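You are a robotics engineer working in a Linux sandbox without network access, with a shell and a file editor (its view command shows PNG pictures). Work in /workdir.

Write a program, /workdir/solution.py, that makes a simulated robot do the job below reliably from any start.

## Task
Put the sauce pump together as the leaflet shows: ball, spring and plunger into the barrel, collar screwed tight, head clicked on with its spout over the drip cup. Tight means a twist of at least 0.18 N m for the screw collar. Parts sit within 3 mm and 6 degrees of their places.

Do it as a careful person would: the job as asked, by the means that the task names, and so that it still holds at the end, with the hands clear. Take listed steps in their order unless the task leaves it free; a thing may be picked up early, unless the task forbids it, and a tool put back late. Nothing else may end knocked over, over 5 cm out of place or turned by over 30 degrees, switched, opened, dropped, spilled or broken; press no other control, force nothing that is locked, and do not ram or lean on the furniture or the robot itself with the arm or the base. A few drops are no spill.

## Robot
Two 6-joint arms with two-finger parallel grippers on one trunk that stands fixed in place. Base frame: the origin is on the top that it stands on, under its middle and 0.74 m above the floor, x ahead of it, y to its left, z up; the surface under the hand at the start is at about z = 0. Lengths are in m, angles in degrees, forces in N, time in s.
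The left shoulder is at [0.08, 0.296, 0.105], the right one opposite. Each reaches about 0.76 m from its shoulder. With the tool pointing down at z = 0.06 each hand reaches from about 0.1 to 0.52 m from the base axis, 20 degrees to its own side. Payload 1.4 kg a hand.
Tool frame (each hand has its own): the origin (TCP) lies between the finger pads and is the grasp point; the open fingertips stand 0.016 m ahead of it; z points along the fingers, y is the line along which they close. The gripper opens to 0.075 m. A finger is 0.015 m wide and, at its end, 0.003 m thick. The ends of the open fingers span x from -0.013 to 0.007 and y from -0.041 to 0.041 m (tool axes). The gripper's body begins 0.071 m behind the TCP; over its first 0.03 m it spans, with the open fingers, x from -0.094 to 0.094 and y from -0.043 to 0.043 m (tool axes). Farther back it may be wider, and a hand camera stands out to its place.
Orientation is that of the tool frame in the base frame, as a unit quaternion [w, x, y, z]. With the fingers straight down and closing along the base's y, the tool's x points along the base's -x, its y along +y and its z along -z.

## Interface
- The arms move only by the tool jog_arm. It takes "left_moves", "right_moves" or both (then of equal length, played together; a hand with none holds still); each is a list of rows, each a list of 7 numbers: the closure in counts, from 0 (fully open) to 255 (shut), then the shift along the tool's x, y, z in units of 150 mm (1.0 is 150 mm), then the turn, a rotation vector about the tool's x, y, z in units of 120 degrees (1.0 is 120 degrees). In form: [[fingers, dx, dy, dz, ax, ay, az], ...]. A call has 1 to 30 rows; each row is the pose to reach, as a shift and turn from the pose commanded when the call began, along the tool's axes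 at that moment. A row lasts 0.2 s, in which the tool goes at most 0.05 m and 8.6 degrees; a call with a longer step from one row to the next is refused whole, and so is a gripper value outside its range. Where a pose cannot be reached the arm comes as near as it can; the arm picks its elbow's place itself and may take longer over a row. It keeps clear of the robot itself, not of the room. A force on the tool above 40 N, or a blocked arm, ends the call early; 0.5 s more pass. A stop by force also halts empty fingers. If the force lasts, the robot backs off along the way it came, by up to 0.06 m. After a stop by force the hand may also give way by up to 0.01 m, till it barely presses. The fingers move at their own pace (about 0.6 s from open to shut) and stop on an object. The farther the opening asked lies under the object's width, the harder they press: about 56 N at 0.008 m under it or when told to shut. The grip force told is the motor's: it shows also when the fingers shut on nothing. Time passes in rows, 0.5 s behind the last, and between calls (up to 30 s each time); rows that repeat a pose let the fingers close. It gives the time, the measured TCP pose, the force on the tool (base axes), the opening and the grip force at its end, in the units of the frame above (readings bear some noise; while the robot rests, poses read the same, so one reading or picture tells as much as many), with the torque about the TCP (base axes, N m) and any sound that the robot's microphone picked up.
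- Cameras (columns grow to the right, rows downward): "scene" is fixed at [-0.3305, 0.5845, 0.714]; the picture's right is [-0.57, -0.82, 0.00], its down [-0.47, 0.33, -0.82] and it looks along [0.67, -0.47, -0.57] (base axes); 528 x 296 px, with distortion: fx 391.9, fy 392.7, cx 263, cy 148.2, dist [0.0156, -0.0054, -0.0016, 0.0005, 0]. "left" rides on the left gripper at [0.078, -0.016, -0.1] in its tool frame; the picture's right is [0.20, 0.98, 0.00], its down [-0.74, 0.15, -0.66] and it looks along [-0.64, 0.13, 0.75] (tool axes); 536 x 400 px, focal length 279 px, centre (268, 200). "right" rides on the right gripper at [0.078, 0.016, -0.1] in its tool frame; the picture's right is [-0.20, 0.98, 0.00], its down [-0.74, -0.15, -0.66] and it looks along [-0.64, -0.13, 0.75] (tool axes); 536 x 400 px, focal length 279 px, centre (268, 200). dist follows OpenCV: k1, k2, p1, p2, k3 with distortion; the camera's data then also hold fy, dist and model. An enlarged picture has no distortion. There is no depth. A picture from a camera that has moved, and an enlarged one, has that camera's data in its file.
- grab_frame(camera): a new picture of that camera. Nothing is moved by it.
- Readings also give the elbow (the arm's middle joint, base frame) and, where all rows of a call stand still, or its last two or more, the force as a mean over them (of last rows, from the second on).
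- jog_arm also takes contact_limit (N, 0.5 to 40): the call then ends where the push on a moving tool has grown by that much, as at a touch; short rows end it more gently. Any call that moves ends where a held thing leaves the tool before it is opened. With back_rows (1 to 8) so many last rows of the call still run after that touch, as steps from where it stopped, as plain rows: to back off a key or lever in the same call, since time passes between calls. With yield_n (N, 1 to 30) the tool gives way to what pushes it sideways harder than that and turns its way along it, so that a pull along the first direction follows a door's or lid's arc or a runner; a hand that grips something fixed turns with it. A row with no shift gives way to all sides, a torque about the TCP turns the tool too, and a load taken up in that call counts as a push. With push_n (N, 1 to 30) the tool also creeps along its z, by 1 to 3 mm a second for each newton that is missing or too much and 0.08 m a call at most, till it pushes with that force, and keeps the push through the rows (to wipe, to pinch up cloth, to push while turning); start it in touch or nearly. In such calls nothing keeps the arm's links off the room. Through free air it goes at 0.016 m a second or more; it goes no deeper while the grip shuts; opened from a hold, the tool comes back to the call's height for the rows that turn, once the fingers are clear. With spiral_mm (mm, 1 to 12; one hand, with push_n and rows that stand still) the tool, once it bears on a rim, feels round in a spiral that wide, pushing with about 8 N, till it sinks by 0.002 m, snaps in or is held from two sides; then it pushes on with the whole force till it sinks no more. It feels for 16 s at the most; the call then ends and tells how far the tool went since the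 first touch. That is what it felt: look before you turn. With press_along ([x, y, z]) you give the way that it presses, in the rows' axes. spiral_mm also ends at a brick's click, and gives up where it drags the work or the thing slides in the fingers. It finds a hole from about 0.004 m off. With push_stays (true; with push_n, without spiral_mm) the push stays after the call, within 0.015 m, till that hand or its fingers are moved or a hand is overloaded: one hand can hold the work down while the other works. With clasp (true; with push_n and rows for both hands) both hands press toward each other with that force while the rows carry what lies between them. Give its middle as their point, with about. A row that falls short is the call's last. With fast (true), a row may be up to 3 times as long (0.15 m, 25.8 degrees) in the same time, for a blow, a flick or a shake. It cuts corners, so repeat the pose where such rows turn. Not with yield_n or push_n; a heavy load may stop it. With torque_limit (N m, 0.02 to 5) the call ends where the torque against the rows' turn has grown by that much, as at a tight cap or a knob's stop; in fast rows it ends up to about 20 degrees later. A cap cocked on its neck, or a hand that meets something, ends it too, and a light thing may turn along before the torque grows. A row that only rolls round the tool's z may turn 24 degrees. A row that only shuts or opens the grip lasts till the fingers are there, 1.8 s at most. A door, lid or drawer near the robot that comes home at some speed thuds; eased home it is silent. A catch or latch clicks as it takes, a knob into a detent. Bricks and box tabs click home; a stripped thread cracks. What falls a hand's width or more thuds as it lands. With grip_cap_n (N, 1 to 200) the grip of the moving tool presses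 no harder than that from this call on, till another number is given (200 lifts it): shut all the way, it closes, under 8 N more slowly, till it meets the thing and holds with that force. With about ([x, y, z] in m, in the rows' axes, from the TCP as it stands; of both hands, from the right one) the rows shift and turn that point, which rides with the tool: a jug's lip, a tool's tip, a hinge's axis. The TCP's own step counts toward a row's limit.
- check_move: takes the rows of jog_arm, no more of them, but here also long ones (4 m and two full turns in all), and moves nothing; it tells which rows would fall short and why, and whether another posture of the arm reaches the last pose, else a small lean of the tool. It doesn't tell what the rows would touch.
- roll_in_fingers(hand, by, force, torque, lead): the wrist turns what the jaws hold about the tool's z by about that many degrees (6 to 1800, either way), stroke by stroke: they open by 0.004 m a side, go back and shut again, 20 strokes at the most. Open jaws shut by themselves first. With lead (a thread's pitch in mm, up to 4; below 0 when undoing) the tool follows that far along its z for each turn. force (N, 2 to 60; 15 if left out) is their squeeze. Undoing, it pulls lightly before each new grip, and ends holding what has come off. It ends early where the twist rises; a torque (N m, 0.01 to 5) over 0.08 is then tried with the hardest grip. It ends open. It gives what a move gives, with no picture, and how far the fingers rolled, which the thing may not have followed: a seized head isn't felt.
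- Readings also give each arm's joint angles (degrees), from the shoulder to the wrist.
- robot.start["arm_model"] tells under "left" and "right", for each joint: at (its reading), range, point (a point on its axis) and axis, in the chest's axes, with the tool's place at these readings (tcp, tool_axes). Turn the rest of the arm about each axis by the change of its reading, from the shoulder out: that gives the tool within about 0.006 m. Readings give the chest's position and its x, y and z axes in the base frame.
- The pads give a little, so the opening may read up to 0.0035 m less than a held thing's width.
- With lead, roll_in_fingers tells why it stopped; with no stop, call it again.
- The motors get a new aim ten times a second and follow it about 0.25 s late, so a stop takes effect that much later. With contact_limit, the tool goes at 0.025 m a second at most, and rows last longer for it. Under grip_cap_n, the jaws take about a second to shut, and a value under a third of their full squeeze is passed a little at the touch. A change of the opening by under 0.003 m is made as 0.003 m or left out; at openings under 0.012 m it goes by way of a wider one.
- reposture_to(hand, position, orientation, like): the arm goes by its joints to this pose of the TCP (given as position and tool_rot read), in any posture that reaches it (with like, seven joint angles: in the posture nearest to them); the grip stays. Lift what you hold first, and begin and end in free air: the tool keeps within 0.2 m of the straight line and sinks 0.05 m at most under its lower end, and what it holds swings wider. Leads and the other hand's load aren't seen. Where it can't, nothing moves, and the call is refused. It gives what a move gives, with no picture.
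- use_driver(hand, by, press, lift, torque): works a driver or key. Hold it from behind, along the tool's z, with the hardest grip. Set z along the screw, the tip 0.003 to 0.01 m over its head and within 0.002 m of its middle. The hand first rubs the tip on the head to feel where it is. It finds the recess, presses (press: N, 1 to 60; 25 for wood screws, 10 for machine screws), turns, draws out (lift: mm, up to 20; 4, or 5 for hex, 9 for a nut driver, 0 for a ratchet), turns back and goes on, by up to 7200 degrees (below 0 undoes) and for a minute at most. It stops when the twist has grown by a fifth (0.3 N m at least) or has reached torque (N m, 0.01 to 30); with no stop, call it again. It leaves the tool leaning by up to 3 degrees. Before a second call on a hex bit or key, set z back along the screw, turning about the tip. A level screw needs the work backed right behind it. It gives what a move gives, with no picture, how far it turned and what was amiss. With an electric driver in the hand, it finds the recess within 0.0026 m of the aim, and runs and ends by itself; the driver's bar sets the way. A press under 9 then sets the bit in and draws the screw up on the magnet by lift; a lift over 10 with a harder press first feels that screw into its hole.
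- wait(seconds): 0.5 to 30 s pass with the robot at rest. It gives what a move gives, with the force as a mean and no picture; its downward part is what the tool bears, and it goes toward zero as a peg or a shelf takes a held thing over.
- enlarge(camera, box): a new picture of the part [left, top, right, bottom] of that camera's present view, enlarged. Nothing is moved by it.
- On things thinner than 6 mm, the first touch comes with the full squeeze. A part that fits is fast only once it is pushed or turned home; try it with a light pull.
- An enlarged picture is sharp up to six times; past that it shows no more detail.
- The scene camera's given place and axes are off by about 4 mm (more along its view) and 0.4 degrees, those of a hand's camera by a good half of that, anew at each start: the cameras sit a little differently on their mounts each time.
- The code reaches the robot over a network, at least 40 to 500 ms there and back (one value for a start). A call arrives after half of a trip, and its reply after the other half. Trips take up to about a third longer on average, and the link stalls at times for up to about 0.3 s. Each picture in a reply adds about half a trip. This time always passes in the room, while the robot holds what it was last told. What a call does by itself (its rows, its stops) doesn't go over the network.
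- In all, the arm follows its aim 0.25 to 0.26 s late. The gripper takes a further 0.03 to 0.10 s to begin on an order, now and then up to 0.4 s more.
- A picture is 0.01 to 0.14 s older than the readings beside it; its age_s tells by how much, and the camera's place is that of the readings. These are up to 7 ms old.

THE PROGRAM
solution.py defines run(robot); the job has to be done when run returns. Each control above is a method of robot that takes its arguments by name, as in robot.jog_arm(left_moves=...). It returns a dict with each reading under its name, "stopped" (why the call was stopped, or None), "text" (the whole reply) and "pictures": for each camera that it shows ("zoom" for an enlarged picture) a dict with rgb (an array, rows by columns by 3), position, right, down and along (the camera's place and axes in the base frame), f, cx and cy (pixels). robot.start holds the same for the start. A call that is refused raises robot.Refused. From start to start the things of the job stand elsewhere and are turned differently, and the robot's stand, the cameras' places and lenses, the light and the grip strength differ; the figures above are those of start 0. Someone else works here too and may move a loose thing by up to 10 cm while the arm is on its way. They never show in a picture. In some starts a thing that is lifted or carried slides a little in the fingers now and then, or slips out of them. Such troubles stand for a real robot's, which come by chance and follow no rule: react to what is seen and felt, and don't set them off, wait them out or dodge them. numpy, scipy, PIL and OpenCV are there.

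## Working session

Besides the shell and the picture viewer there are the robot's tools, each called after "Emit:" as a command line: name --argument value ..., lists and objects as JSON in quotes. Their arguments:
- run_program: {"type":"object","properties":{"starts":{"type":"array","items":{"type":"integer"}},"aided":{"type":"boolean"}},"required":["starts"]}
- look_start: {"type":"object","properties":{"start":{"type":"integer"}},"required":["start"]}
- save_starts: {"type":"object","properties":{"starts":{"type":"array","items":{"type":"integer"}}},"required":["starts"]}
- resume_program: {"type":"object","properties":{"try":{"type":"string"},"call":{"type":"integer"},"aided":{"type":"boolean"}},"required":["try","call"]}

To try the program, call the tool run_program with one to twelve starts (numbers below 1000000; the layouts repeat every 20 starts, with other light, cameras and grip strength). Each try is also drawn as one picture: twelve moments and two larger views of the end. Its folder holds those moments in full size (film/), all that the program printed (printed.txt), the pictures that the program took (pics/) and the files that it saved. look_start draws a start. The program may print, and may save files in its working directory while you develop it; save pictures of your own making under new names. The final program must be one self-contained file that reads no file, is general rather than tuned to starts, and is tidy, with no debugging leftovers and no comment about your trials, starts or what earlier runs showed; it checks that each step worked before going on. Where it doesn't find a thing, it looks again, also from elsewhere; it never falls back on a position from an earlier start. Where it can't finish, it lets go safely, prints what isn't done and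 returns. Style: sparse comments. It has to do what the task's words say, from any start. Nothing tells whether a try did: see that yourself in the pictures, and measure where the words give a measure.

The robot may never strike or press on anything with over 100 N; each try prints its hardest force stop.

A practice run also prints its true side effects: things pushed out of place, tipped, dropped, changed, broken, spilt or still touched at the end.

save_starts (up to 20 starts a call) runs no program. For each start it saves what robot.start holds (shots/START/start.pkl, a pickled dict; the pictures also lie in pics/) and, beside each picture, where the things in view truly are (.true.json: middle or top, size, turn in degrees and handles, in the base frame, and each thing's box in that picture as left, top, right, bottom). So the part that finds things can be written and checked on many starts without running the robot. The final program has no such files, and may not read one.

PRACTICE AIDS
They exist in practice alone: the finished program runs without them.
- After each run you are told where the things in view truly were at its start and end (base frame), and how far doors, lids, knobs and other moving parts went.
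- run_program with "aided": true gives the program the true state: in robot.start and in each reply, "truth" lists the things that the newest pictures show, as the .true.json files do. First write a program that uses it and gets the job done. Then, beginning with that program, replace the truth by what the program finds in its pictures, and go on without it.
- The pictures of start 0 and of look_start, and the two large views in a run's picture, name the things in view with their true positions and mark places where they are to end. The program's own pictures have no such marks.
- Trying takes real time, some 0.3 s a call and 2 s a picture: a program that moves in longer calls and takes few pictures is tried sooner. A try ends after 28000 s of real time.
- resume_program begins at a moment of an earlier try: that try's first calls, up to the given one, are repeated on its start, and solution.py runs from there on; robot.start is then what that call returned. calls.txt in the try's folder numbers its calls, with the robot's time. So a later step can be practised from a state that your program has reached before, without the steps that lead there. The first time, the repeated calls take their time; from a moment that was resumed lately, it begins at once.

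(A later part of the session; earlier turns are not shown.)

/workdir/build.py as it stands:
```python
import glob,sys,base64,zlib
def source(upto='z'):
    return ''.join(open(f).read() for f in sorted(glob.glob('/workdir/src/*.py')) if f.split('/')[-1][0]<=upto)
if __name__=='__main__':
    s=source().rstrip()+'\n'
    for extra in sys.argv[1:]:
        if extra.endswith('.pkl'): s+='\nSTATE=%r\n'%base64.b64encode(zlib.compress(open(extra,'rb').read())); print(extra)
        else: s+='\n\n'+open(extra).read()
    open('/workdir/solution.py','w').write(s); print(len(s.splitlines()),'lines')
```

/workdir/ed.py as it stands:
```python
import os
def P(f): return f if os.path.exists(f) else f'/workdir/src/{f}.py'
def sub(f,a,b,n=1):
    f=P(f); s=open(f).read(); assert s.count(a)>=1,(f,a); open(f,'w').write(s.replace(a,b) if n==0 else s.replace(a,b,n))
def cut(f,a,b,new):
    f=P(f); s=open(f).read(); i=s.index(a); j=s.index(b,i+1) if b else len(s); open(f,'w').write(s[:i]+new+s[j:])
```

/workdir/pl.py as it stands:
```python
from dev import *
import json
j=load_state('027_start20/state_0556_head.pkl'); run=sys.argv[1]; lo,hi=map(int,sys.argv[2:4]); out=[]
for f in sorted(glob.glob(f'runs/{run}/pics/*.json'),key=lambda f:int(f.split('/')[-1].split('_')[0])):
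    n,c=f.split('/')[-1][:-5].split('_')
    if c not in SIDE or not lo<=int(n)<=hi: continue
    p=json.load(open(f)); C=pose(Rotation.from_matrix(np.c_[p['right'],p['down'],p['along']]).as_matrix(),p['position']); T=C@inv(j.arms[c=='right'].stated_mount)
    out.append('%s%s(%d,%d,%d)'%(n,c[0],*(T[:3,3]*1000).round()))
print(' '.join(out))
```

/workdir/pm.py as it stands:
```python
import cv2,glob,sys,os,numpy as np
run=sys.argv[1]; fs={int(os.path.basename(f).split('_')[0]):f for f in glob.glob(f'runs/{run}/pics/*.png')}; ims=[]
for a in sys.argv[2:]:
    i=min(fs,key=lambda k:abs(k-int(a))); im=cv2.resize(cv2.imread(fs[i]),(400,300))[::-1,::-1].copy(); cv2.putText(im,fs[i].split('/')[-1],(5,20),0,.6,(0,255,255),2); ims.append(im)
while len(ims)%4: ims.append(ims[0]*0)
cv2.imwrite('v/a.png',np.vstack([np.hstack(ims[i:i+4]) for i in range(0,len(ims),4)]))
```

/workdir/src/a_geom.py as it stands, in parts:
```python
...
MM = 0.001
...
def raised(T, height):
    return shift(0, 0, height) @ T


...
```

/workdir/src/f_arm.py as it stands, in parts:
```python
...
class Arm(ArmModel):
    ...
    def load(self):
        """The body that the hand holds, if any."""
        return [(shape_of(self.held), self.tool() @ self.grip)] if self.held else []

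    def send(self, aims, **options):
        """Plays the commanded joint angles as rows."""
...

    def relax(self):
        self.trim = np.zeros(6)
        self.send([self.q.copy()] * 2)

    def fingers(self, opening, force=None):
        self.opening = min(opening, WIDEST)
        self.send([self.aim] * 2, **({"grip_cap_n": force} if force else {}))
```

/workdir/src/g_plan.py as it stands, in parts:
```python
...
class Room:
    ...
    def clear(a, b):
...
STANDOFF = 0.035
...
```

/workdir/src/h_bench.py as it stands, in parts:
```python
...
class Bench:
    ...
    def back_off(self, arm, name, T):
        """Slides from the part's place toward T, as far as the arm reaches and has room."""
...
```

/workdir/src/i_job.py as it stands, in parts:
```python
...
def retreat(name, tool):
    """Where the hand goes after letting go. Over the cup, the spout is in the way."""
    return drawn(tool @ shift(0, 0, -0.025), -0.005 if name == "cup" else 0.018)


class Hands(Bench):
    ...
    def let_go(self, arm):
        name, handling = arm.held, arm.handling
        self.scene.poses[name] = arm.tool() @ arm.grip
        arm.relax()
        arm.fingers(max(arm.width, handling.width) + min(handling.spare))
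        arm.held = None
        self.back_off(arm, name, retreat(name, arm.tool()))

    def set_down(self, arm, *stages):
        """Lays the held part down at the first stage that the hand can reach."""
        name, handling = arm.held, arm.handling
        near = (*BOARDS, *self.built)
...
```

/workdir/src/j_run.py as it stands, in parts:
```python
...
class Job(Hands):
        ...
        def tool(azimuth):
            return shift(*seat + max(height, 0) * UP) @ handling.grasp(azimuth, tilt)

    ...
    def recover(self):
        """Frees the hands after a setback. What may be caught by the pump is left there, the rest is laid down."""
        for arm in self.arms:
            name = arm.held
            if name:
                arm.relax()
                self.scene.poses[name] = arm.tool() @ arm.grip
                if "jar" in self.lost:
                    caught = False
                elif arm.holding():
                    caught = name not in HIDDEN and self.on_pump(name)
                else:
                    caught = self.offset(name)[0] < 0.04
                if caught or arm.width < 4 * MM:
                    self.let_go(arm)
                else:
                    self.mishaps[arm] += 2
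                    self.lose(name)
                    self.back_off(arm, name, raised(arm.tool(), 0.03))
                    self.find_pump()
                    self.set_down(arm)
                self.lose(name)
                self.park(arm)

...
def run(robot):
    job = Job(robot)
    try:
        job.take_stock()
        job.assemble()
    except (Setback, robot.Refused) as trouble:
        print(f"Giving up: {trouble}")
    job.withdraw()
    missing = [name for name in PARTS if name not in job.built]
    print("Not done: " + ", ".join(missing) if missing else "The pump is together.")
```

View /workdir/v/b.png

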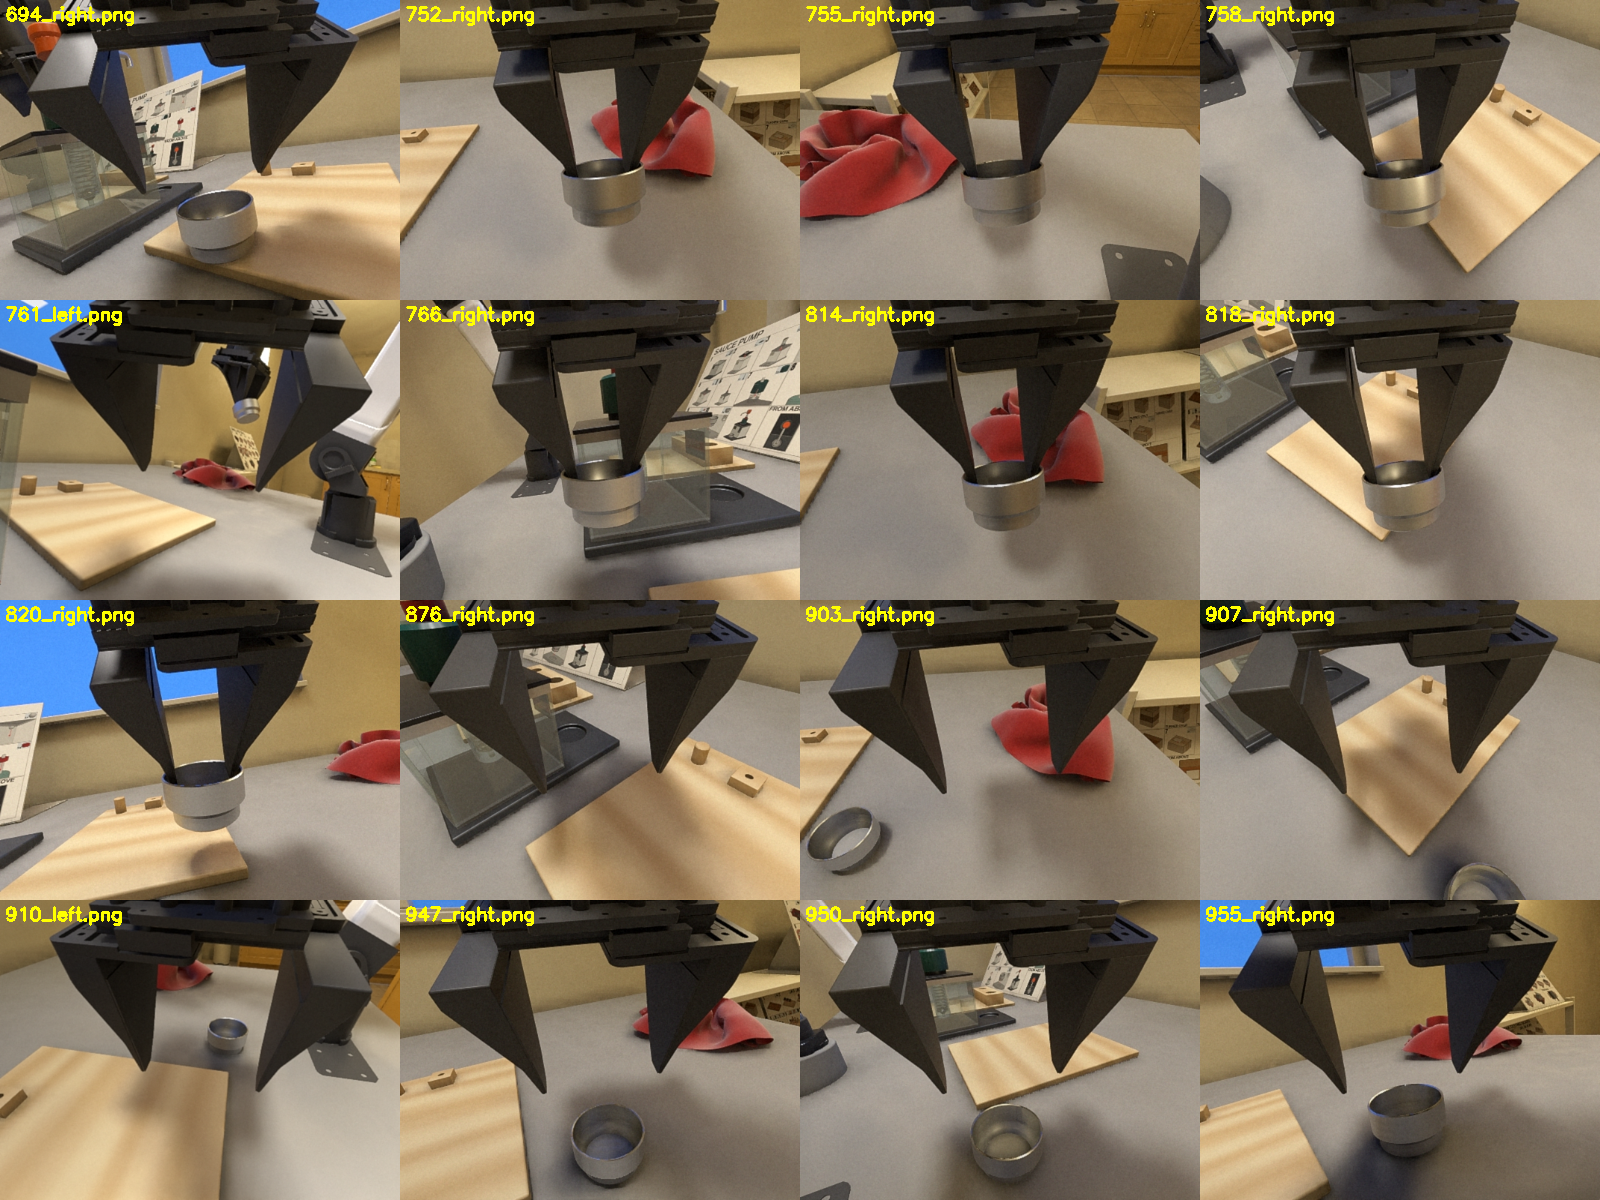

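View /workdir/v/a.png

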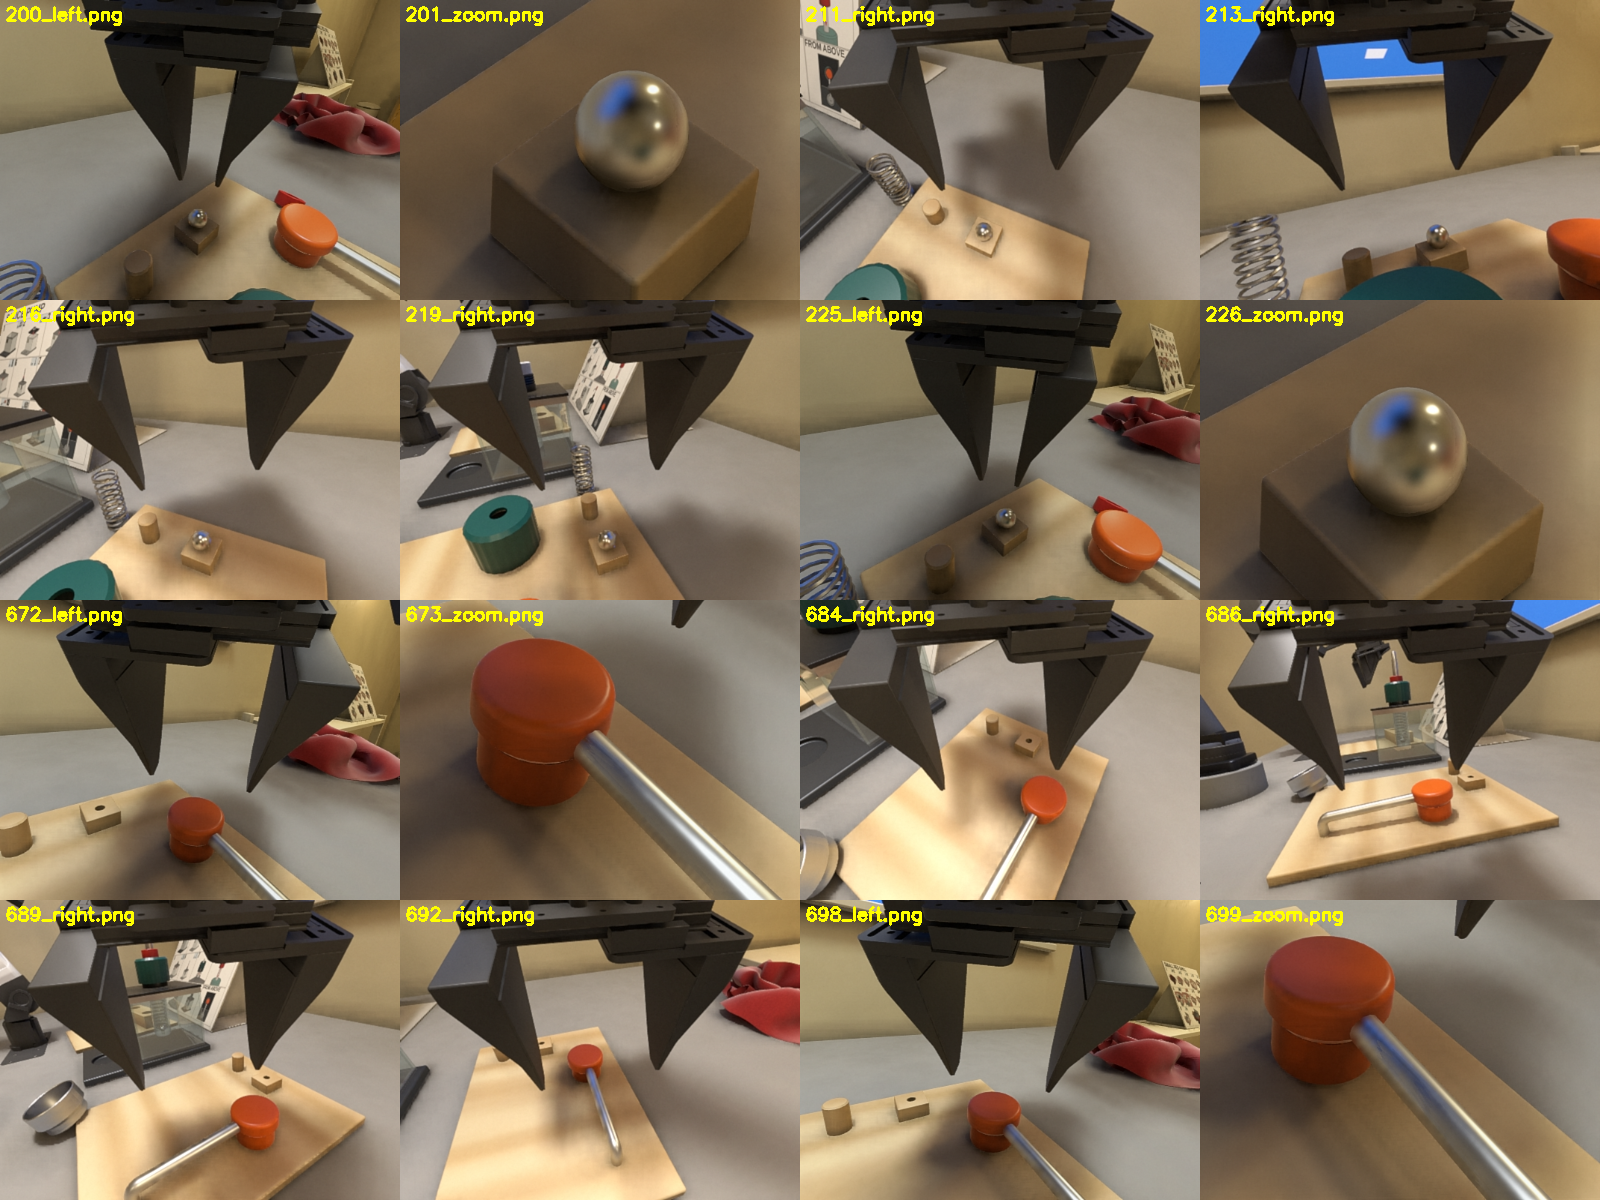

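```bash
cd /workdir && cat x_dev.py | head -90; echo ------; cat x2.py; grep -B3 "held thing left" runs/0[23][0-9]_*/printed.txt | grep -v "^--" | cut -c1-110 | head -20
```

```text
# ---- development harness
import pickle, time, base64, traceback, zlib
NAMES={'sauce pump jar':'jar','square pump lid':'lid','pump barrel':'barrel','valve ball':'ball','pump spring':'spring','pump plunger':'plunger','portion ring':'ring','drip cup':'cup','screw collar':'collar','spout head':'head','left pump board':'left board','right pump board':'right board','sauce pump leaflet':'leaflet'}
np.set_printoptions(precision=1,suppress=True,linewidth=220)
class Log:
    def __init__(s,robot,n0=0): s.r=robot; s.start=robot.start; s.Refused=robot.Refused; s.truth={}; s.n=n0; s.items=[('start',{},s.strip(robot.start))]; s.f=open('log.txt','w'); s.time=0
    def strip(s,r):
        r=dict(r); r['pictures']={c:{k:v for k,v in p.items() if k!='rgb'} for c,p in r.get('pictures',{}).items()}
        for x in r.get('truth',[]):
            if x['name'] in NAMES: s.truth[NAMES[x['name']]]=x
        s.time=r.get('time',0); return r
    def __getattr__(s,n):
        def f(**k):
            s.n+=1
            if s.n>1150 and n=='enlarge': raise RuntimeError('budget')
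            try: r=getattr(s.r,n)(**k)
            except s.Refused as e: s.items.append((n,k,{'refused':str(e),'pictures':{}})); raise
            s.items.append((n,k,s.strip(r))); return r
        return f
    def say(s,*a): print(f'[{s.n}]',*a,file=s.f,flush=True)
    def save(s): pickle.dump(s.items,open('log.pkl','wb'))
LOG=None
def say(*a): LOG.say(*a)
def dev_draw(image,poses,names):
    im=np.clip(np.exp(image.log)-25,0,255).astype(np.uint8)[...,::-1].copy()
    for n in names:
        e=image.visible_edges(shape_of(n),poses[n],[(shape_of(k),T) for k,T in poses.items()])
        for u in image.project(outline(e,poses[n],image.shot.camera[:3,3])[0]): cv2.circle(im,(int(u[0]*8),int(u[1]*8)),6,(0,255,0),-1,cv2.LINE_AA,3)
    return im[::-1,::-1].copy()
def vs_truth(scene,n):
    t=LOG.truth.get(n)
    if not t or n not in scene.poses: return ''
    T=scene.poses[n]; return f" err{(apply(T,shape_of(n).middle)-t['centre'])*1000} tilt {np.degrees(lean(T)):.1f}/{t['tilt']}"
_adjust=Scene.adjust
def adjust_(self,shots,free,*a,**k):
    before=dict(self.poses); r=_adjust(self,shots,free,*a,**k)
    if len(shots)<=4 or k.get('learn'):
        say('adjust',[s.arm.hand[0] for s in shots],' | '.join(f"{n} s{self.share(n):.2f}/{self.support[n][1]:.0f} d{between(before[n],self.poses[n])[:3]*1000}{vs_truth(self,n)}" for n in free)) if free and a[0][-1]<1 or len(shots)>4 else 0
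    if len(shots)<=4 and a[0][-1]<1:
        ims=[cv2.resize(dev_draw(i,self.poses,[*free,*k.get('fixed',a[1] if len(a)>1 else ())]),(536,400)) for s in shots for i in s.images]
        cv2.imwrite(f'fit{LOG.n:04d}.jpg',np.hstack(ims))
    return r
Scene.adjust=adjust_
_send=Arm.send
def send_(self,aims,**k):
    try: return _send(self,aims,**k)
    finally:
        say(self.hand[0],len(aims),'at',self.tool()[:3,3]*1000,'F',self.force,'M',self.torque*10,'w %.1f g %.0f'%(self.width*1000,self.reply[self.hand+'_grip_force']),k or '',self.reply['stopped'] or '',{k:v for k,v in self.reply.items() if 'sound' in k or 'heard' in k} or '')
        LOG.items[-1][1]['aim']=aims[-1]
Arm.send=send_
_step=Arm.step
def step_(self,T,*a,**k):
    m=_step(self,T,*a,**k); say('  miss',m*1000,np.degrees(between(self.tool(),T)[3:])); return m
Arm.step=step_
_image=Image.__init__
def image_(self,*a): _image(self,*a); self.n=LOG.n
Image.__init__=image_
_refit=Scene.refit
def refit_(self,shots,name,doubt,*a,**k):
    A=lambda a:{k:v for k,v in a.__dict__.items() if k not in('robot','reply','handling')}
    pickle.dump(dict(name=name,doubt=doubt.__dict__,poses=self.poses,truth=LOG.truth,arms=[A(a) for a in JOBS[0].arms],shots=[dict(hand=s.arm.hand,q=s.q,width=s.width,reading=s.reading,residue=s.residue,images=[(i.n,i.f,i.centre) for i in s.images]) for s in shots]),open(f'refit{LOG.n:04d}_{name}.pkl','wb'))
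    return _refit(self,shots,name,doubt,*a,**k)
Scene.refit=refit_
_register=Scene.register
def register_(self,shot,names):
    c=shot.camera; _register(self,shot,names); d=between(c,shot.camera)
    if names: say('register',shot.arm.hand[0],'%.1fmm %.2fdeg'%(norm(d[:3])*1000,norm(d[3:])/DEG),np.degrees(shot.q).round())
Scene.register=register_
JOBS=[]
def checkpoint(job,tag):
    st=dict(n=LOG.n,tag=tag,truth=LOG.truth,job={k:v for k,v in job.__dict__.items() if k not in('robot','scene','arms','shots','mishaps')},scene=job.scene.__dict__,arms=[{k:v for k,v in a.__dict__.items() if k not in('robot','reply','handling')} for a in job.arms])
    pickle.dump(st,open(f'state_{LOG.n:04d}_{tag}.pkl','wb')); LOG.save(); say('=====',tag,'t=%.0f cpu=%.0f'%(LOG.time,time.process_time()))
STATE=None
def make_job(robot):
    global LOG
    if STATE is None:
        LOG=Log(robot); JOBS.append(Job(LOG)); return JOBS[0]
    st=pickle.loads(zlib.decompress(base64.b64decode(STATE))); LOG=Log(robot,st['n']); LOG.truth={**st['truth'],**LOG.truth}
    job=Job.__new__(Job); job.__dict__.update(st['job']); job.robot=LOG; job.scene=Scene(); job.scene.__dict__.update(st['scene']); job.arms=[]
    for d in st['arms']:
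        a=Arm.__new__(Arm); a.__dict__.update(d); a.handling=None; a.robot=LOG; job.arms.append(a)
    job.mishaps=Counter(); job.__dict__.setdefault('tight',False); JOBS.append(job); return job
------
UPTO=None
def brief(n):
    t=LOG.truth.get(n); return f"{n}{t['centre']}y{t['yaw']}t{t['tilt']}" if t else ''
def wrap_(cls,fn,after=None):
    old=getattr(cls,fn)
    def new(self,*a,**k):
        tag=fn+' '+(a[0] if a and isinstance(a[0],str) else '')
        say('>',tag)
        try: r=old(self,*a,**k)
        except Setback as e: say('!!',tag,e); raise
        if after: say('<',tag,after(self,r,*a))
        return r
    setattr(cls,fn,new)
def off_(j,n): return (np.array(j.offset(n))*[1000,1000,1/DEG,1/DEG] if n in j.scene.poses and 'jar' in j.scene.poses else 'lost',brief(n))
wrap_(Job,'check',lambda j,r,n,*a:off_(j,n)); wrap_(Job,'lower',lambda j,r,n,*a:('%.1f'%(r*1000),brief(n))); wrap_(Job,'find'); wrap_(Job,'confirm',lambda j,r,n,T,*a:(r,apply(j.scene.poses.get(n,T),shape_of(n).middle)*1000,brief(n)))
wrap_(Job,'set_down'); wrap_(Job,'wiggle'); wrap_(Job,'screw',lambda j,r:j.tight); wrap_(Job,'settle_head'); wrap_(Job,'carry'); wrap_(Job,'line_up')
wrap_(Job,'grasp',lambda j,r,n,m:(m.arm.hand,'cost %.1f tilt %.0f'%(m.cost,np.degrees(np.arccos(-m.take[2,2])))))
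_install=Job.install
def install_(job,name,action):
    if name in job.built: return
    _install(job,name,action); checkpoint(job,name)
Job.install=install_
def run(robot):
    job=make_job(robot)
    try:
        if not job.scene.poses: job.take_stock(); checkpoint(job,'survey')
        job.assemble()
    except Setback as e: print('GIVING UP',e); say('!! giving up',e)
    except Exception: print(traceback.format_exc()[-200:]); say(traceback.format_exc())
    try: job.withdraw(); print('built',len(job.built)-1,'cpu %.0f'%time.process_time(),'MB',__import__('resource').getrusage(0).ru_maxrss//1024)
    except Exception: print('CRASH'); say(traceback.format_exc())
    finally: LOG.save()
runs/021_start1/printed.txt:Setback: the right arm was stopped: stopped in row 7 (right hand): the held thing 
runs/021_start5/printed.txt-Setback: the ring is not where it was
runs/021_start5/printed.txt:Setback: the right arm was stopped: stopped in row 7 (right hand): the held thing 
runs/023_start18/printed.txt:Setback: the left arm was stopped: stopped in row 5 (left hand): the held thing l
runs/024_start23/printed.txt:Setback: the right arm was stopped: stopped in row 18 (right hand): the held thin
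runs/024_start23/printed.txt-Setback: the pump is not where it was
runs/024_start23/printed.txt:Setback: the right arm was stopped: stopped in row 12 (right hand): the held thin
runs/024_start51/printed.txt:Setback: the right arm was stopped: stopped in row 15 (right hand): the held thin
runs/027_start21/printed.txt:Setback: the left arm was stopped: stopped in row 23 (left hand): the held thing 
runs/027_start26/printed.txt:Setback: the left arm was stopped: stopped in row 2 (left hand): the held thing l
runs/027_start26/printed.txt:Setback: the left arm was stopped: stopped in row 6 (left hand): the held thing l
runs/027_start28/printed.txt:Setback: the right arm was stopped: stopped in row 12 (right hand): the held thin
runs/032_start101/printed.txt:Setback: the right arm fell short: stopped in row 7 (right hand): the held thing
runs/032_start102/printed.txt:Setback: the left arm fell short: stopped in row 4 (left hand): the held thing l
runs/033_start110/printed.txt:Setback: the left arm fell short: stopped in row 12 (left hand): the held thing 
runs/033_start110/printed.txt:Setback: the left arm fell short: stopped in row 11 (left hand): the held thing 
runs/033_start114/printed.txt:Setback: the left arm fell short: stopped in row 4 (left hand): the held thing l
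runs/033_start115/printed.txt:Setback: the right arm fell short: stopped in row 8 (right hand): the held thing
runs/034_start116/printed.txt-Setback: the fingers do not get round the spring
runs/034_start116/printed.txt:Setback: the left arm fell short: stopped in row 9 (left hand): the held thing l
```

```bash
cd /workdir && for f in runs/0[23][0-9]_*/log.txt; do awk -v f=${f:5:12} '/> carry/{p=$4} /held thing left/&&/ at /{print f,p,$1,$2,$5,$6,$7,$8}' $f; done | cut -c1-90; python3 - <<'E'
import pickle,glob,numpy as np
d=[]
for f in glob.glob('runs/0[23][7-9_1]*/log.pkl'):
    try: log=pickle.load(open(f,'rb'))
    except Exception: continue
    last={}
    for i,(n,a,r) in enumerate(log):
        if n!='jog_arm' or 'left_position' not in r: continue
        for h in('left','right'):
            if h+'_moves' in a:
                c=a[h+'_moves'][-1][0]; ask=75*(1-c/255)
                if last.get(h)==255 and c<250: d.append((ask-r[h+'_gripper_width']*1000,ask,f[5:17],i))
                last[h]=c
d.sort(); x=np.array([k[0] for k in d]); print(len(x),np.percentile(x,[0,5,50,95,99,100]).round(1)); print([(round(a,1),round(b),c,i) for a,b,c,i in d[-8:]])
E
for r in 033_start110 033_start114 034_start116 034_start120 032_start102; do echo $r; python3 pl.py $r 76 800 | tr ' ' '\n' | awk -F'[(,)]' '{printf "%s:%s ",$1,$4}'; echo; done | cut -c1-900
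```

```text
021_start1/l spring [224] r [ 477.5 -238. 45.5]
021_start5/l head [530] r [ 176.5 -166.8 56.5]
023_start18/ lid [72] l [186.9 355.9 97.8] F
024_start23/ ball [167] r [ 429.3 -194.6 129.9]
024_start23/ ball [187] r [401.3 -13. 138.7] F
024_start51/ head [545] r [ 178.5 -214.9 70.3]
027_start21/ barrel [117] l [437.4 211. 170.1] F
027_start26/ collar [508] l [348.1 54.8 143.9] F
027_start26/ collar [510] l [343.3 166. 203.4] F
027_start28/ lid [71] r [196.2 106.5 84.7] F
665 [-0.6 -0.4  0.   0.5  0.6  0.7]
[(0.6, 64, '028_start26/', 384), (0.6, 64, '028_start36/', 368), (0.6, 64, '028_start36/', 686), (0.6, 64, '031_start59/', 706), (0.6, 38, '031_start54/', 573), (0.6, 51, '028_start36/', 164), (0.6, 51, '031_start37/', 159), (0.7, 51, '031_start54/', 166)]
033_start110
081l:73 095l:159 097r:154 105l:146 107r:153 120l:176 122r:152 128l:155 142l:273 145r:176 152l:258 155r:175 188l:188 191r:174 197l:75 210l:198 212r:219 219l:176 221r:218 232l:105 237l:98 243l:103 261r:112 264l:112 267l:106 271r:109 277l:92 290l:223 292r:187 299l:207 301r:187 320l:138 324l:104 328l:142 340l:258 343r:188 351l:241 354r:187 373l:227 375r:186 381l:76 394l:262 396r:260 404l:247 406r:261 435l:194 437r:263 590l:184 592r:200 598r:58 612r:259 614l:269 621r:243 623l:268 646r:224 648l:268 659r:225 661l:268 678l:268 680r:219 687l:76 704r:94 707l:79 712r:89 716l:96 720l:71 733l:260 735r:256 742l:245 744r:257 761l:263 763r:258 768r:68 782r:55 784l:129 791r:42 793l:129 
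033_start114
078r:95 084l:76 105l:96 107l:82 112l:94 115l:92 120l:77 134l:162 136r:158 143l:149 145r:157 160l:181 162r:156 168l:163 181l:274 184r:177 192l:260 195r:176 227l:188 229r:175 236r:72 249r:196 251l:249 258r:179 260l:250 272l:129 277r:112 281r:53 296r:216 298l:179 305r:202 307l:179 328l:133 332r:142 338l:140 350l:263 353r:261 361l:246 364r:261 383l:232 385r:261 391r:76 403r:270 405l:256 413r:253 415l:256 444l:256 446r:200 599l:184 601r:198 606r:61 619r:257 621l:274 628r:242 630l:273 650l:272 652r:218 658r:71 684l:82 696l:253 698r:274 705l:245 707r:275 724l:263 726r:276 732l:74 747l:56 750r:91 757l:42 759r:91 771l:50 773r:90 777l:271 782r:262 786l:102 791r:152 
034_start116
079l:78 094l:162 096r:117 103l:146 106r:117 120l:179 122r:116 128l:156 142l:284 145r:180 152l:267 155r:179 188l:196 191r:177 197l:78 210l:195 212r:215 219l:180 221r:214 232l:106 238r:112 244l:97 257r:127 261r:112 264r:120 267r:120 273l:102 286l:233 288r:194 295l:217 297r:193 316l:140 322r:144 327l:147 340l:262 343r:197 350l:246 353r:196 373l:234 375r:195 381r:78 394r:270 396l:260 404r:253 406l:260 434l:261 436r:202 592l:188 594r:200 597l:71 610l:260 612r:278 619l:242 621r:278 641l:223 643r:278 649l:82 666r:90 668r:89 670r:93 673r:89 679l:82 691l:266 693r:258 700l:247 702r:259 721l:269 723r:260 729l:74 743l:55 745r:98 752l:45 754r:98 768l:38 770r:97 776l:277 782r:276 786l:97 790r:101 
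034_start120
079l:73 094l:160 096r:216 103l:148 105r:216 120l:177 122r:215 128l:161 142l:269 145r:245 152l:260 155r:244 175l:259 177r:244 184r:74 197r:196 199l:203 206r:179 208l:203 221l:99 225r:118 231l:45 245l:215 247r:249 255l:194 257r:249 276l:132 281r:145 287l:139 300l:254 303r:260 310l:239 313r:259 333l:225 335r:259 340r:75 353r:269 355l:313 363r:256 365l:314 393l:315 395r:203 546l:182 548r:200 554r:60 566r:256 568l:263 575r:240 577l:263 598l:263 600r:222 605r:64 624r:89 626r:96 629r:90 633l:86 640r:59 663r:66 688r:65 712r:62 725r:258 727l:270 734r:247 737l:270 748r:248 750l:270 768l:270 770r:265 775r:71 791r:54 793l:93 800r:42 
032_start102
080l:73 102l:91 105l:81 107l:94 111l:93 116l:76 129l:162 131r:159 139l:143 141r:160 157l:175 159r:161 165l:164 179l:269 182r:175 189l:259 192r:174 225l:189 227r:172 233l:77 246l:190 248r:219 255l:174 257r:219 268l:108 274r:111 278r:102 291r:230 293l:190 301r:211 303l:189 323l:139 327r:152 333l:143 345l:257 348r:195 356l:242 359r:194 366l:242 369r:193 389l:225 391r:192 397l:75 409l:267 411r:267 418l:247 420r:268 451l:194 453r:270 603l:182 605r:199 608l:66 620l:257 622r:285 630l:237 632r:285 652l:217 654r:284 660r:68 673r:272 675l:252 682r:255 684l:252 703l:251 705r:275 711r:76 724r:69 726l:94 733r:52 735l:94 747r:53 749l:93 762l:93 764r:55 769l:273 773r:289 779l:90 784r:98 
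```

```bash
cd /workdir && cat runs/024_start23/printed.txt | cut -c1-120; grep -E "^\[(1[5-9][0-9]|2[0-9][0-9])\] (<|>|!!|adjust.*ball)" runs/024_start23/log.txt | cut -c1-200 | head -40; python3 pm.py 034_start120 605 624 626 629 633 640 663 688 712 725 && cp v/a.png v/b.png; python3 pm.py 033_start110 232 237 243 261 264 267 271 277 687 704 712 720
```

```text
Setback: the right arm was stopped: stopped in row 18 (right hand): the held thing left the tool; the commanded pose is 
Setback: the pump is not where it was
Setback: the right arm was stopped: stopped in row 12 (right hand): the held thing left the tool; the commanded pose is 
Setback: the ball is not where it was
Setback: no grasp serves for the ball
Setback: no grasp serves for the ball
Setback: no grasp serves for the ball
GIVING UP the ball could not be put in its place
built 2 cpu 265
[157] < lower barrel ('2.4', 'barrel[0.317, -0.062, 0.091]y-105.0t1')
[160] > check barrel
[164] < check barrel (array([2.2, 0.5, 1. , 0. ]), 'barrel[0.317, -0.062, 0.089]y-105.0t0')
[164] > carry ball
[164] > grasp ball
[167] !! grasp ball the right arm was stopped: stopped in row 18 (right hand): the held thing left the tool; the commanded pose is now the measured one
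[167] !! carry ball the right arm was stopped: stopped in row 18 (right hand): the held thing left the tool; the commanded pose is now the measured one
[167] > carry ball
[167] > grasp ball
[171] adjust ['r'] ball s0.70/100 d[ 0. -0.  0.] err[ 1.8  1.5 -1.1] tilt 0.1/0
[178] < grasp ball ('right', 'cost 3.2 tilt 20')
[185] !! carry ball the pump is not where it was
[186] > set_down 
[187] !! set_down  the right arm was stopped: stopped in row 12 (right hand): the held thing left the tool; the commanded pose is now the measured one
[188] > find jar
[197] > confirm jar
[205] < confirm jar (True, array([277.2, -56.7,  54.9]), 'jar[0.28, -0.057, 0.054]y-97.0t0')
[205] > find ball
[213] > confirm ball
[219] adjust ['r', 'r'] ball s0.62/43 d[-0.2  0.8  0. ] err[ 96.9 -78.3  -5.6] tilt 5.4/81
[219] < confirm ball (True, array([ 391.9, -150.3,   17.4]), 'ball[0.295, -0.072, 0.023]y-82.0t81')
[219] > carry ball
[219] > grasp ball
[223] adjust ['r'] ball s0.27/100 d[-0.2 -0.2  0. ] err[ 96.8 -79.4  -5.5] tilt 5.4/81
[223] !! grasp ball the ball is not where it was
[223] !! carry ball the ball is not where it was
[223] > find ball
[229] > confirm ball
[235] adjust ['r', 'r'] ball s0.61/200 d[ 1.   0.3 -1.1] err[123.9 -56.5 -17. ] tilt 0.3/81
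[235] < confirm ball (True, array([ 418.9, -128.5,    6. ]), 'ball[0.295, -0.072, 0.023]y-82.0t81')
[235] > carry ball
[235] !! carry ball no grasp serves for the ball
[235] > find ball
[239] > confirm ball
[245] adjust ['r', 'r'] ball s0.32/200 d[ 1.  -1.   0.3] err[  99.7 -170.1    7.2] tilt 0.1/81
[245] < confirm ball (False, array([ 396.6, -241.6,   26.3]), 'ball[0.295, -0.072, 0.023]y-82.0t81')
[245] > confirm ball
[251] adjust ['r', 'r'] ball s0.73/200 d[ 0.4  1.7 -1.6] err[125.2 -27.  -20.6] tilt 6.7/81
[251] < confirm ball (True, array([420.2, -99. ,   2.4]), 'ball[0.295, -0.072, 0.023]y-82.0t81')
[251] > carry ball
```

View /workdir/v/a.png

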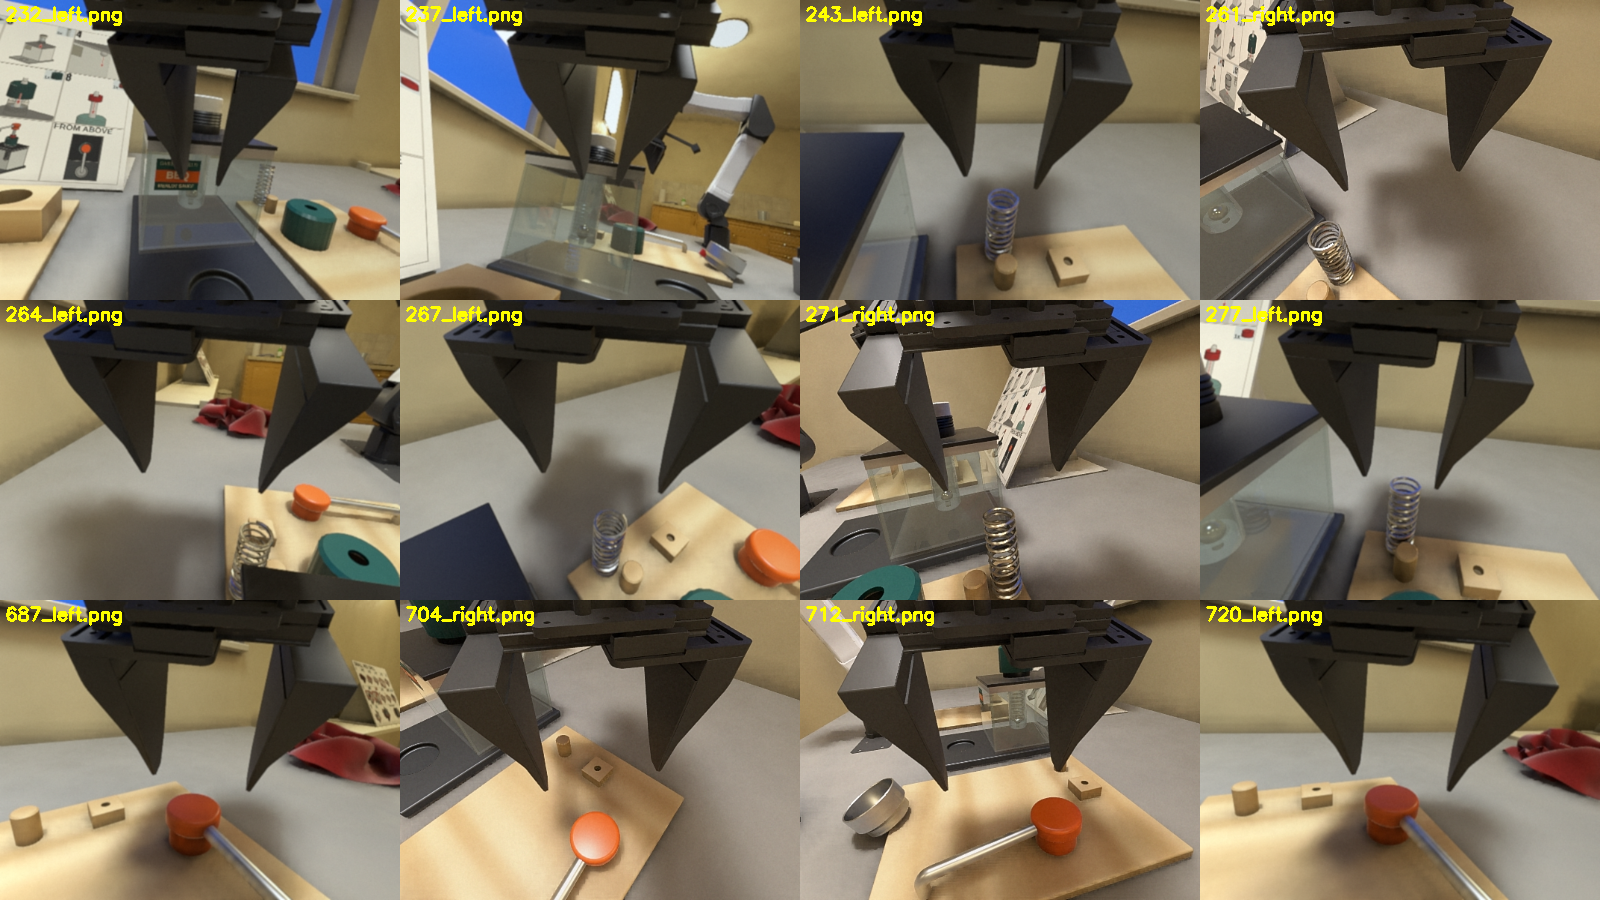

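```bash
cd /workdir && grep -n "" runs/033_start115/calls.txt | awk '$1+0>=655 && $1+0<=695{printf "%s:%s:%s ", $1,$2,substr($4,1,4)}'; echo; for r in 021_start1 021_start5 023_start18 024_start51 027_start21 027_start28; do grep -m1 -A5 " at .*held thing left" runs/$r/log.txt | grep -v "!!" | sed 's/stopped in row.*//; s/ F .* w / w /' | cut -c1-70 | tr '\n' ';'; echo; done
```

```text
655:655:1090.8:jog_ 656:656:1099.6:jog_ 657:657:1100.6:jog_ 658:658:1102.0:jog_ 659:659:1109.1:jog_ 660:660:1112.5:jog_ 661:661:1113.8:jog_ 662:662:1114.6:jog_ 663:663:1115.4:jog_ 664:664:1116.2:jog_ 665:665:1117.0:jog_ 666:666:1117.8:jog_ 667:667:1118.8:jog_ 668:668:1124.6:jog_ 669:669:1125.9:jog_ 670:670:1132.6:jog_ 671:671:1138.5:jog_ 672:672:1143.7:jog_ 673:673:1143.8:grab 674:674:1148.3:jog_ 675:675:1156.9:jog_ 676:676:1157.0:grab 677:677:1170.6:jog_ 678:678:1170.7:grab 679:679:1170.9:enla 680:680:1175.0:jog_ 681:681:1180.7:jog_ 682:682:1180.8:grab 683:683:1180.9:enla 684:684:1187.4:jog_ 685:685:1195.8:jog_ 686:686:1198.3:jog_ 687:687:1198.4:grab 688:688:1198.5:enla 689:689:1205.0:jog_ 690:690:1210.2:jog_ 691:691:1210.3:grab 692:692:1210.5:enla 693:693:1217.9:jog_ 694:694:1223.8:jog_ 695:695:1224.0:grab 
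[224] r 12 at [ 477.5 -238.    45.5] w 0.0 g 8  ;[225] r 6 at [ 477.2 -238.6   86.2] w 0.0 g 7   ;[225] > find spring;[226] r 5 at [ 435.  -243.7  115.2] w 0.0 g 8   ;[227] register r 2.8mm 0.40deg [  9.  23. -12.  67.   1.  -7.];
[530] r 12 at [ 176.5 -166.8   56.5] w 0.0 g 8  ;[531] r 6 at [ 176.6 -167.7   96.8] w 0.0 g 8   ;[531] > find head;[532] r 16 at [ 204.6 -185.9   94.3] w 0.0 g 9   ;[533] register r 1.1mm 0.27deg [41. -6. 28. 71. -2. -9.];
[72] l 33 at [186.9 355.9  97.8] w 0.0 g 16  ;[73] l 6 at [185.1 355.8 136.8] w 0.0 g 16   ;[73] > find lid;[74] l 19 at [229.  309.9  91.1] w 0.0 g 16   ;[75] register l 3.1mm 0.41deg [ 12. -13.  34.  70.  -1. -33.];
[545] r 20 at [ 178.5 -214.9   70.3] w 0.0 g 40  ;[546] r 5 at [ 178.4 -215.3  111.7] w 0.0 g 39   ;[546] > find head;[547] r 24 at [ 193.8 -248.7   94.7] w 0.0 g 39   ;
[117] l 42 at [437.4 211.  170.1] w 13.0 g 1  ;[118] l 6 at [437.1 211.8 209.7] w 0.0 g 0   ;[119] l 11 at [247.9 324.2 203.8] w 0.0 g 0   ;[120] l 2 at [245.7 324.9 202.5] w 74.6 g 0   ;[120] > find barrel;
[71] r 12 at [196.2 106.5  84.7] w 0.0 g 38  ;[72] r 5 at [196.2 106.4 125.6] w 0.0 g 38   ;[73] r 19 at [ 247.5 -325.4  201.6] w 0.0 g 38   ;[74] r 2 at [ 247.2 -325.8  201.5] w 74.8 g 0   ;[74] > find lid;
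```

```bash
cd /workdir && awk '$1+0>=644 && $1+0<=662{printf "%s:%s:%s ", $1,$2,substr($4,1,4)}' runs/033_start115/calls.txt; echo; cp solution.py bak/final_16of16.py; cat > solution.py <<'E'
def run(robot):
    s = robot.start
    print(s["time"], s["stopped"], s["right_position"], s["right_gripper_width"], s["right_grip_force"])
    for n in (2, 2, 2, 2):
        r = robot.jog_arm(right_moves=[[255, 0, 0, 0, 0, 0, 0]] * n)
        print(r["time"], r["stopped"], r["right_position"], r["right_gripper_width"], r["right_grip_force"])
    robot.grab_frame(camera="right")
E
```

```text
644:1073.6:jog_ 645:1078.6:jog_ 646:1078.7:grab 647:1078.9:enla 648:1080.9:jog_ 649:1081.9:jog_ 650:1082.7:jog_ 651:1083.5:jog_ 652:1084.3:jog_ 653:1085.2:jog_ 654:1087.8:jog_ 655:1090.8:jog_ 656:1099.6:jog_ 657:1100.6:jog_ 658:1102.0:jog_ 659:1109.1:jog_ 660:1112.5:jog_ 661:1113.8:jog_ 662:1114.6:jog_ 
```

Emit:
resume_program --try "033_start115" --call 656

```text
start 115: the program ran to its end; ended at 1104 s after 5 calls; force stops 0; side effects: none; picture: runs/035_start115/film.png
truly, at the start (base frame, m): sauce pump jar middle [0.253, 0.103, 0.054], turned 93.0 degrees; square pump lid middle [0.236, 0.311, 0.026], turned 28.0 degrees; pump barrel middle [0.292, 0.428, 0.017], turned -166.0 degrees; pump spring middle [0.413, -0.054, 0.039], turned -13.0 degrees; pump plunger middle [0.375, 0.323, 0.078], turned -92.0 degrees; portion ring middle [0.198, -0.003, 0.011], turned 60.0 degrees; drip cup middle [0.218, -0.07, 0.024], turned -10.0 degrees; screw collar middle [0.322, -0.036, 0.027], turned 83.0 degrees; spout head middle [0.29, -0.135, 0.022], turned -90.0 degrees; left pump board middle [0.314, 0.282, 0.02], turned -92.0 degrees; sauce pump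 leaflet middle [0.568, 0.396, 0.133], turned -85.0 degrees; napkin middle [0.399, -0.479, 0.021], its own corners [[0.52, -0.465, 0.001], [0.462, -0.546, 0.001], [0.266, -0.497, 0.001], [0.421, -0.385, 0.015]], 26% lying open; right pump board middle [0.315, -0.09, 0.016], turned -90.0 degrees
truly, at the end (base frame, m): sauce pump jar middle [0.253, 0.103, 0.054], turned 93.0 degrees; square pump lid middle [0.215, 0.101, 0.117], turned 2.0 degrees; pump barrel middle [0.215, 0.102, 0.088], turned 9.0 degrees; valve ball middle [0.215, 0.102, 0.042], turned -70.0 degrees; pump spring middle [0.215, 0.103, 0.07], turned -20.0 degrees; pump plunger middle [0.215, 0.102, 0.157], turned -148.0 degrees; portion ring middle [0.214, 0.102, 0.161], turned 43.0 degrees; drip cup middle [0.246, -0.038, 0.024], turned -15.0 degrees; screw collar middle [0.215, 0.101, 0.137], turned 90.0 degrees; spout head middle [0.259, 0.105, 0.213], turned 93.0 degrees; right pump board middle [0.315, -0.09, 0.016], turned -90.0 degrees; left pump board middle [0.314, 0.282, 0.02], turned -92.0 degrees; sauce pump leaflet middle [0.568, 0.396, 0.133], turned -85.0 degrees
1099.6 stopped in row 8 (right hand): the held thing left the tool; the commanded pose is now the measured one [0.2595, -0.0171, 0.0906] 0.0222 0.1
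1100.6 None [0.2587, -0.0164, 0.0905] 0.0044 0.1
1101.6 None [0.2595, -0.0168, 0.0905] 0.0 28.8
1102.6 None [0.2595, -0.0168, 0.0905] 0.0 28.7
1103.7 None [0.2595, -0.0168, 0.0905] 0.0 28.4
```

```bash
cd /workdir && python3 - <<'E'
from ed import *
sub('f_arm','''    def relax(self):
        self.trim = np.zeros(6)
        self.send([self.q.copy()] * 2)
''','''    def relax(self, rows=2):
        self.trim = np.zeros(6)
        self.send([self.q.copy()] * rows)
''')
sub('j_run','''            if name:
                arm.relax()
''','''            if name:
                arm.relax(12)  # Fingers that have lost a part take their time to shut.
''')
sub('i_job','''        arm.held = None
        self.back_off(arm, name, retreat(name, arm.tool()))
''','''        arm.held = None
        inside = arm.width < handling.width - 4 * MM
        if inside:
            arm.fingers(0)
        self.back_off(arm, name, raised(arm.tool(), STANDOFF) if inside else retreat(name, arm.tool()))
''')
sub('j_run','''    except (Setback, robot.Refused) as trouble:
        print(f"Giving up: {trouble}")''','''    except Exception as trouble:  # Whatever went wrong, the hands have to get clear.
        print(f"Giving up: {trouble}")''')
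E
python3 build.py && python3 -c "import solution" && python3 u61.py && diff bak/final_16of16.py solution.py
```

```text
2221 lines
once []
attr never read set()
confirm {'shots'}
long []
blank runs 0
1226c1226
<     def relax(self):
---
>     def relax(self, rows=2):
1228c1228
<         self.send([self.q.copy()] * 2)
---
>         self.send([self.q.copy()] * rows)
1789c1789,1792
<         self.back_off(arm, name, retreat(name, arm.tool()))
---
>         inside = arm.width < handling.width - 4 * MM
>         if inside:
>             arm.fingers(0)
>         self.back_off(arm, name, raised(arm.tool(), STANDOFF) if inside else retreat(name, arm.tool()))
2151c2154
<                 arm.relax()
---
>                 arm.relax(12)  # Fingers that have lost a part take their time to shut.
2214c2217
<     except (Setback, robot.Refused) as trouble:
---
>     except Exception as trouble:  # Whatever went wrong, the hands have to get clear.
```

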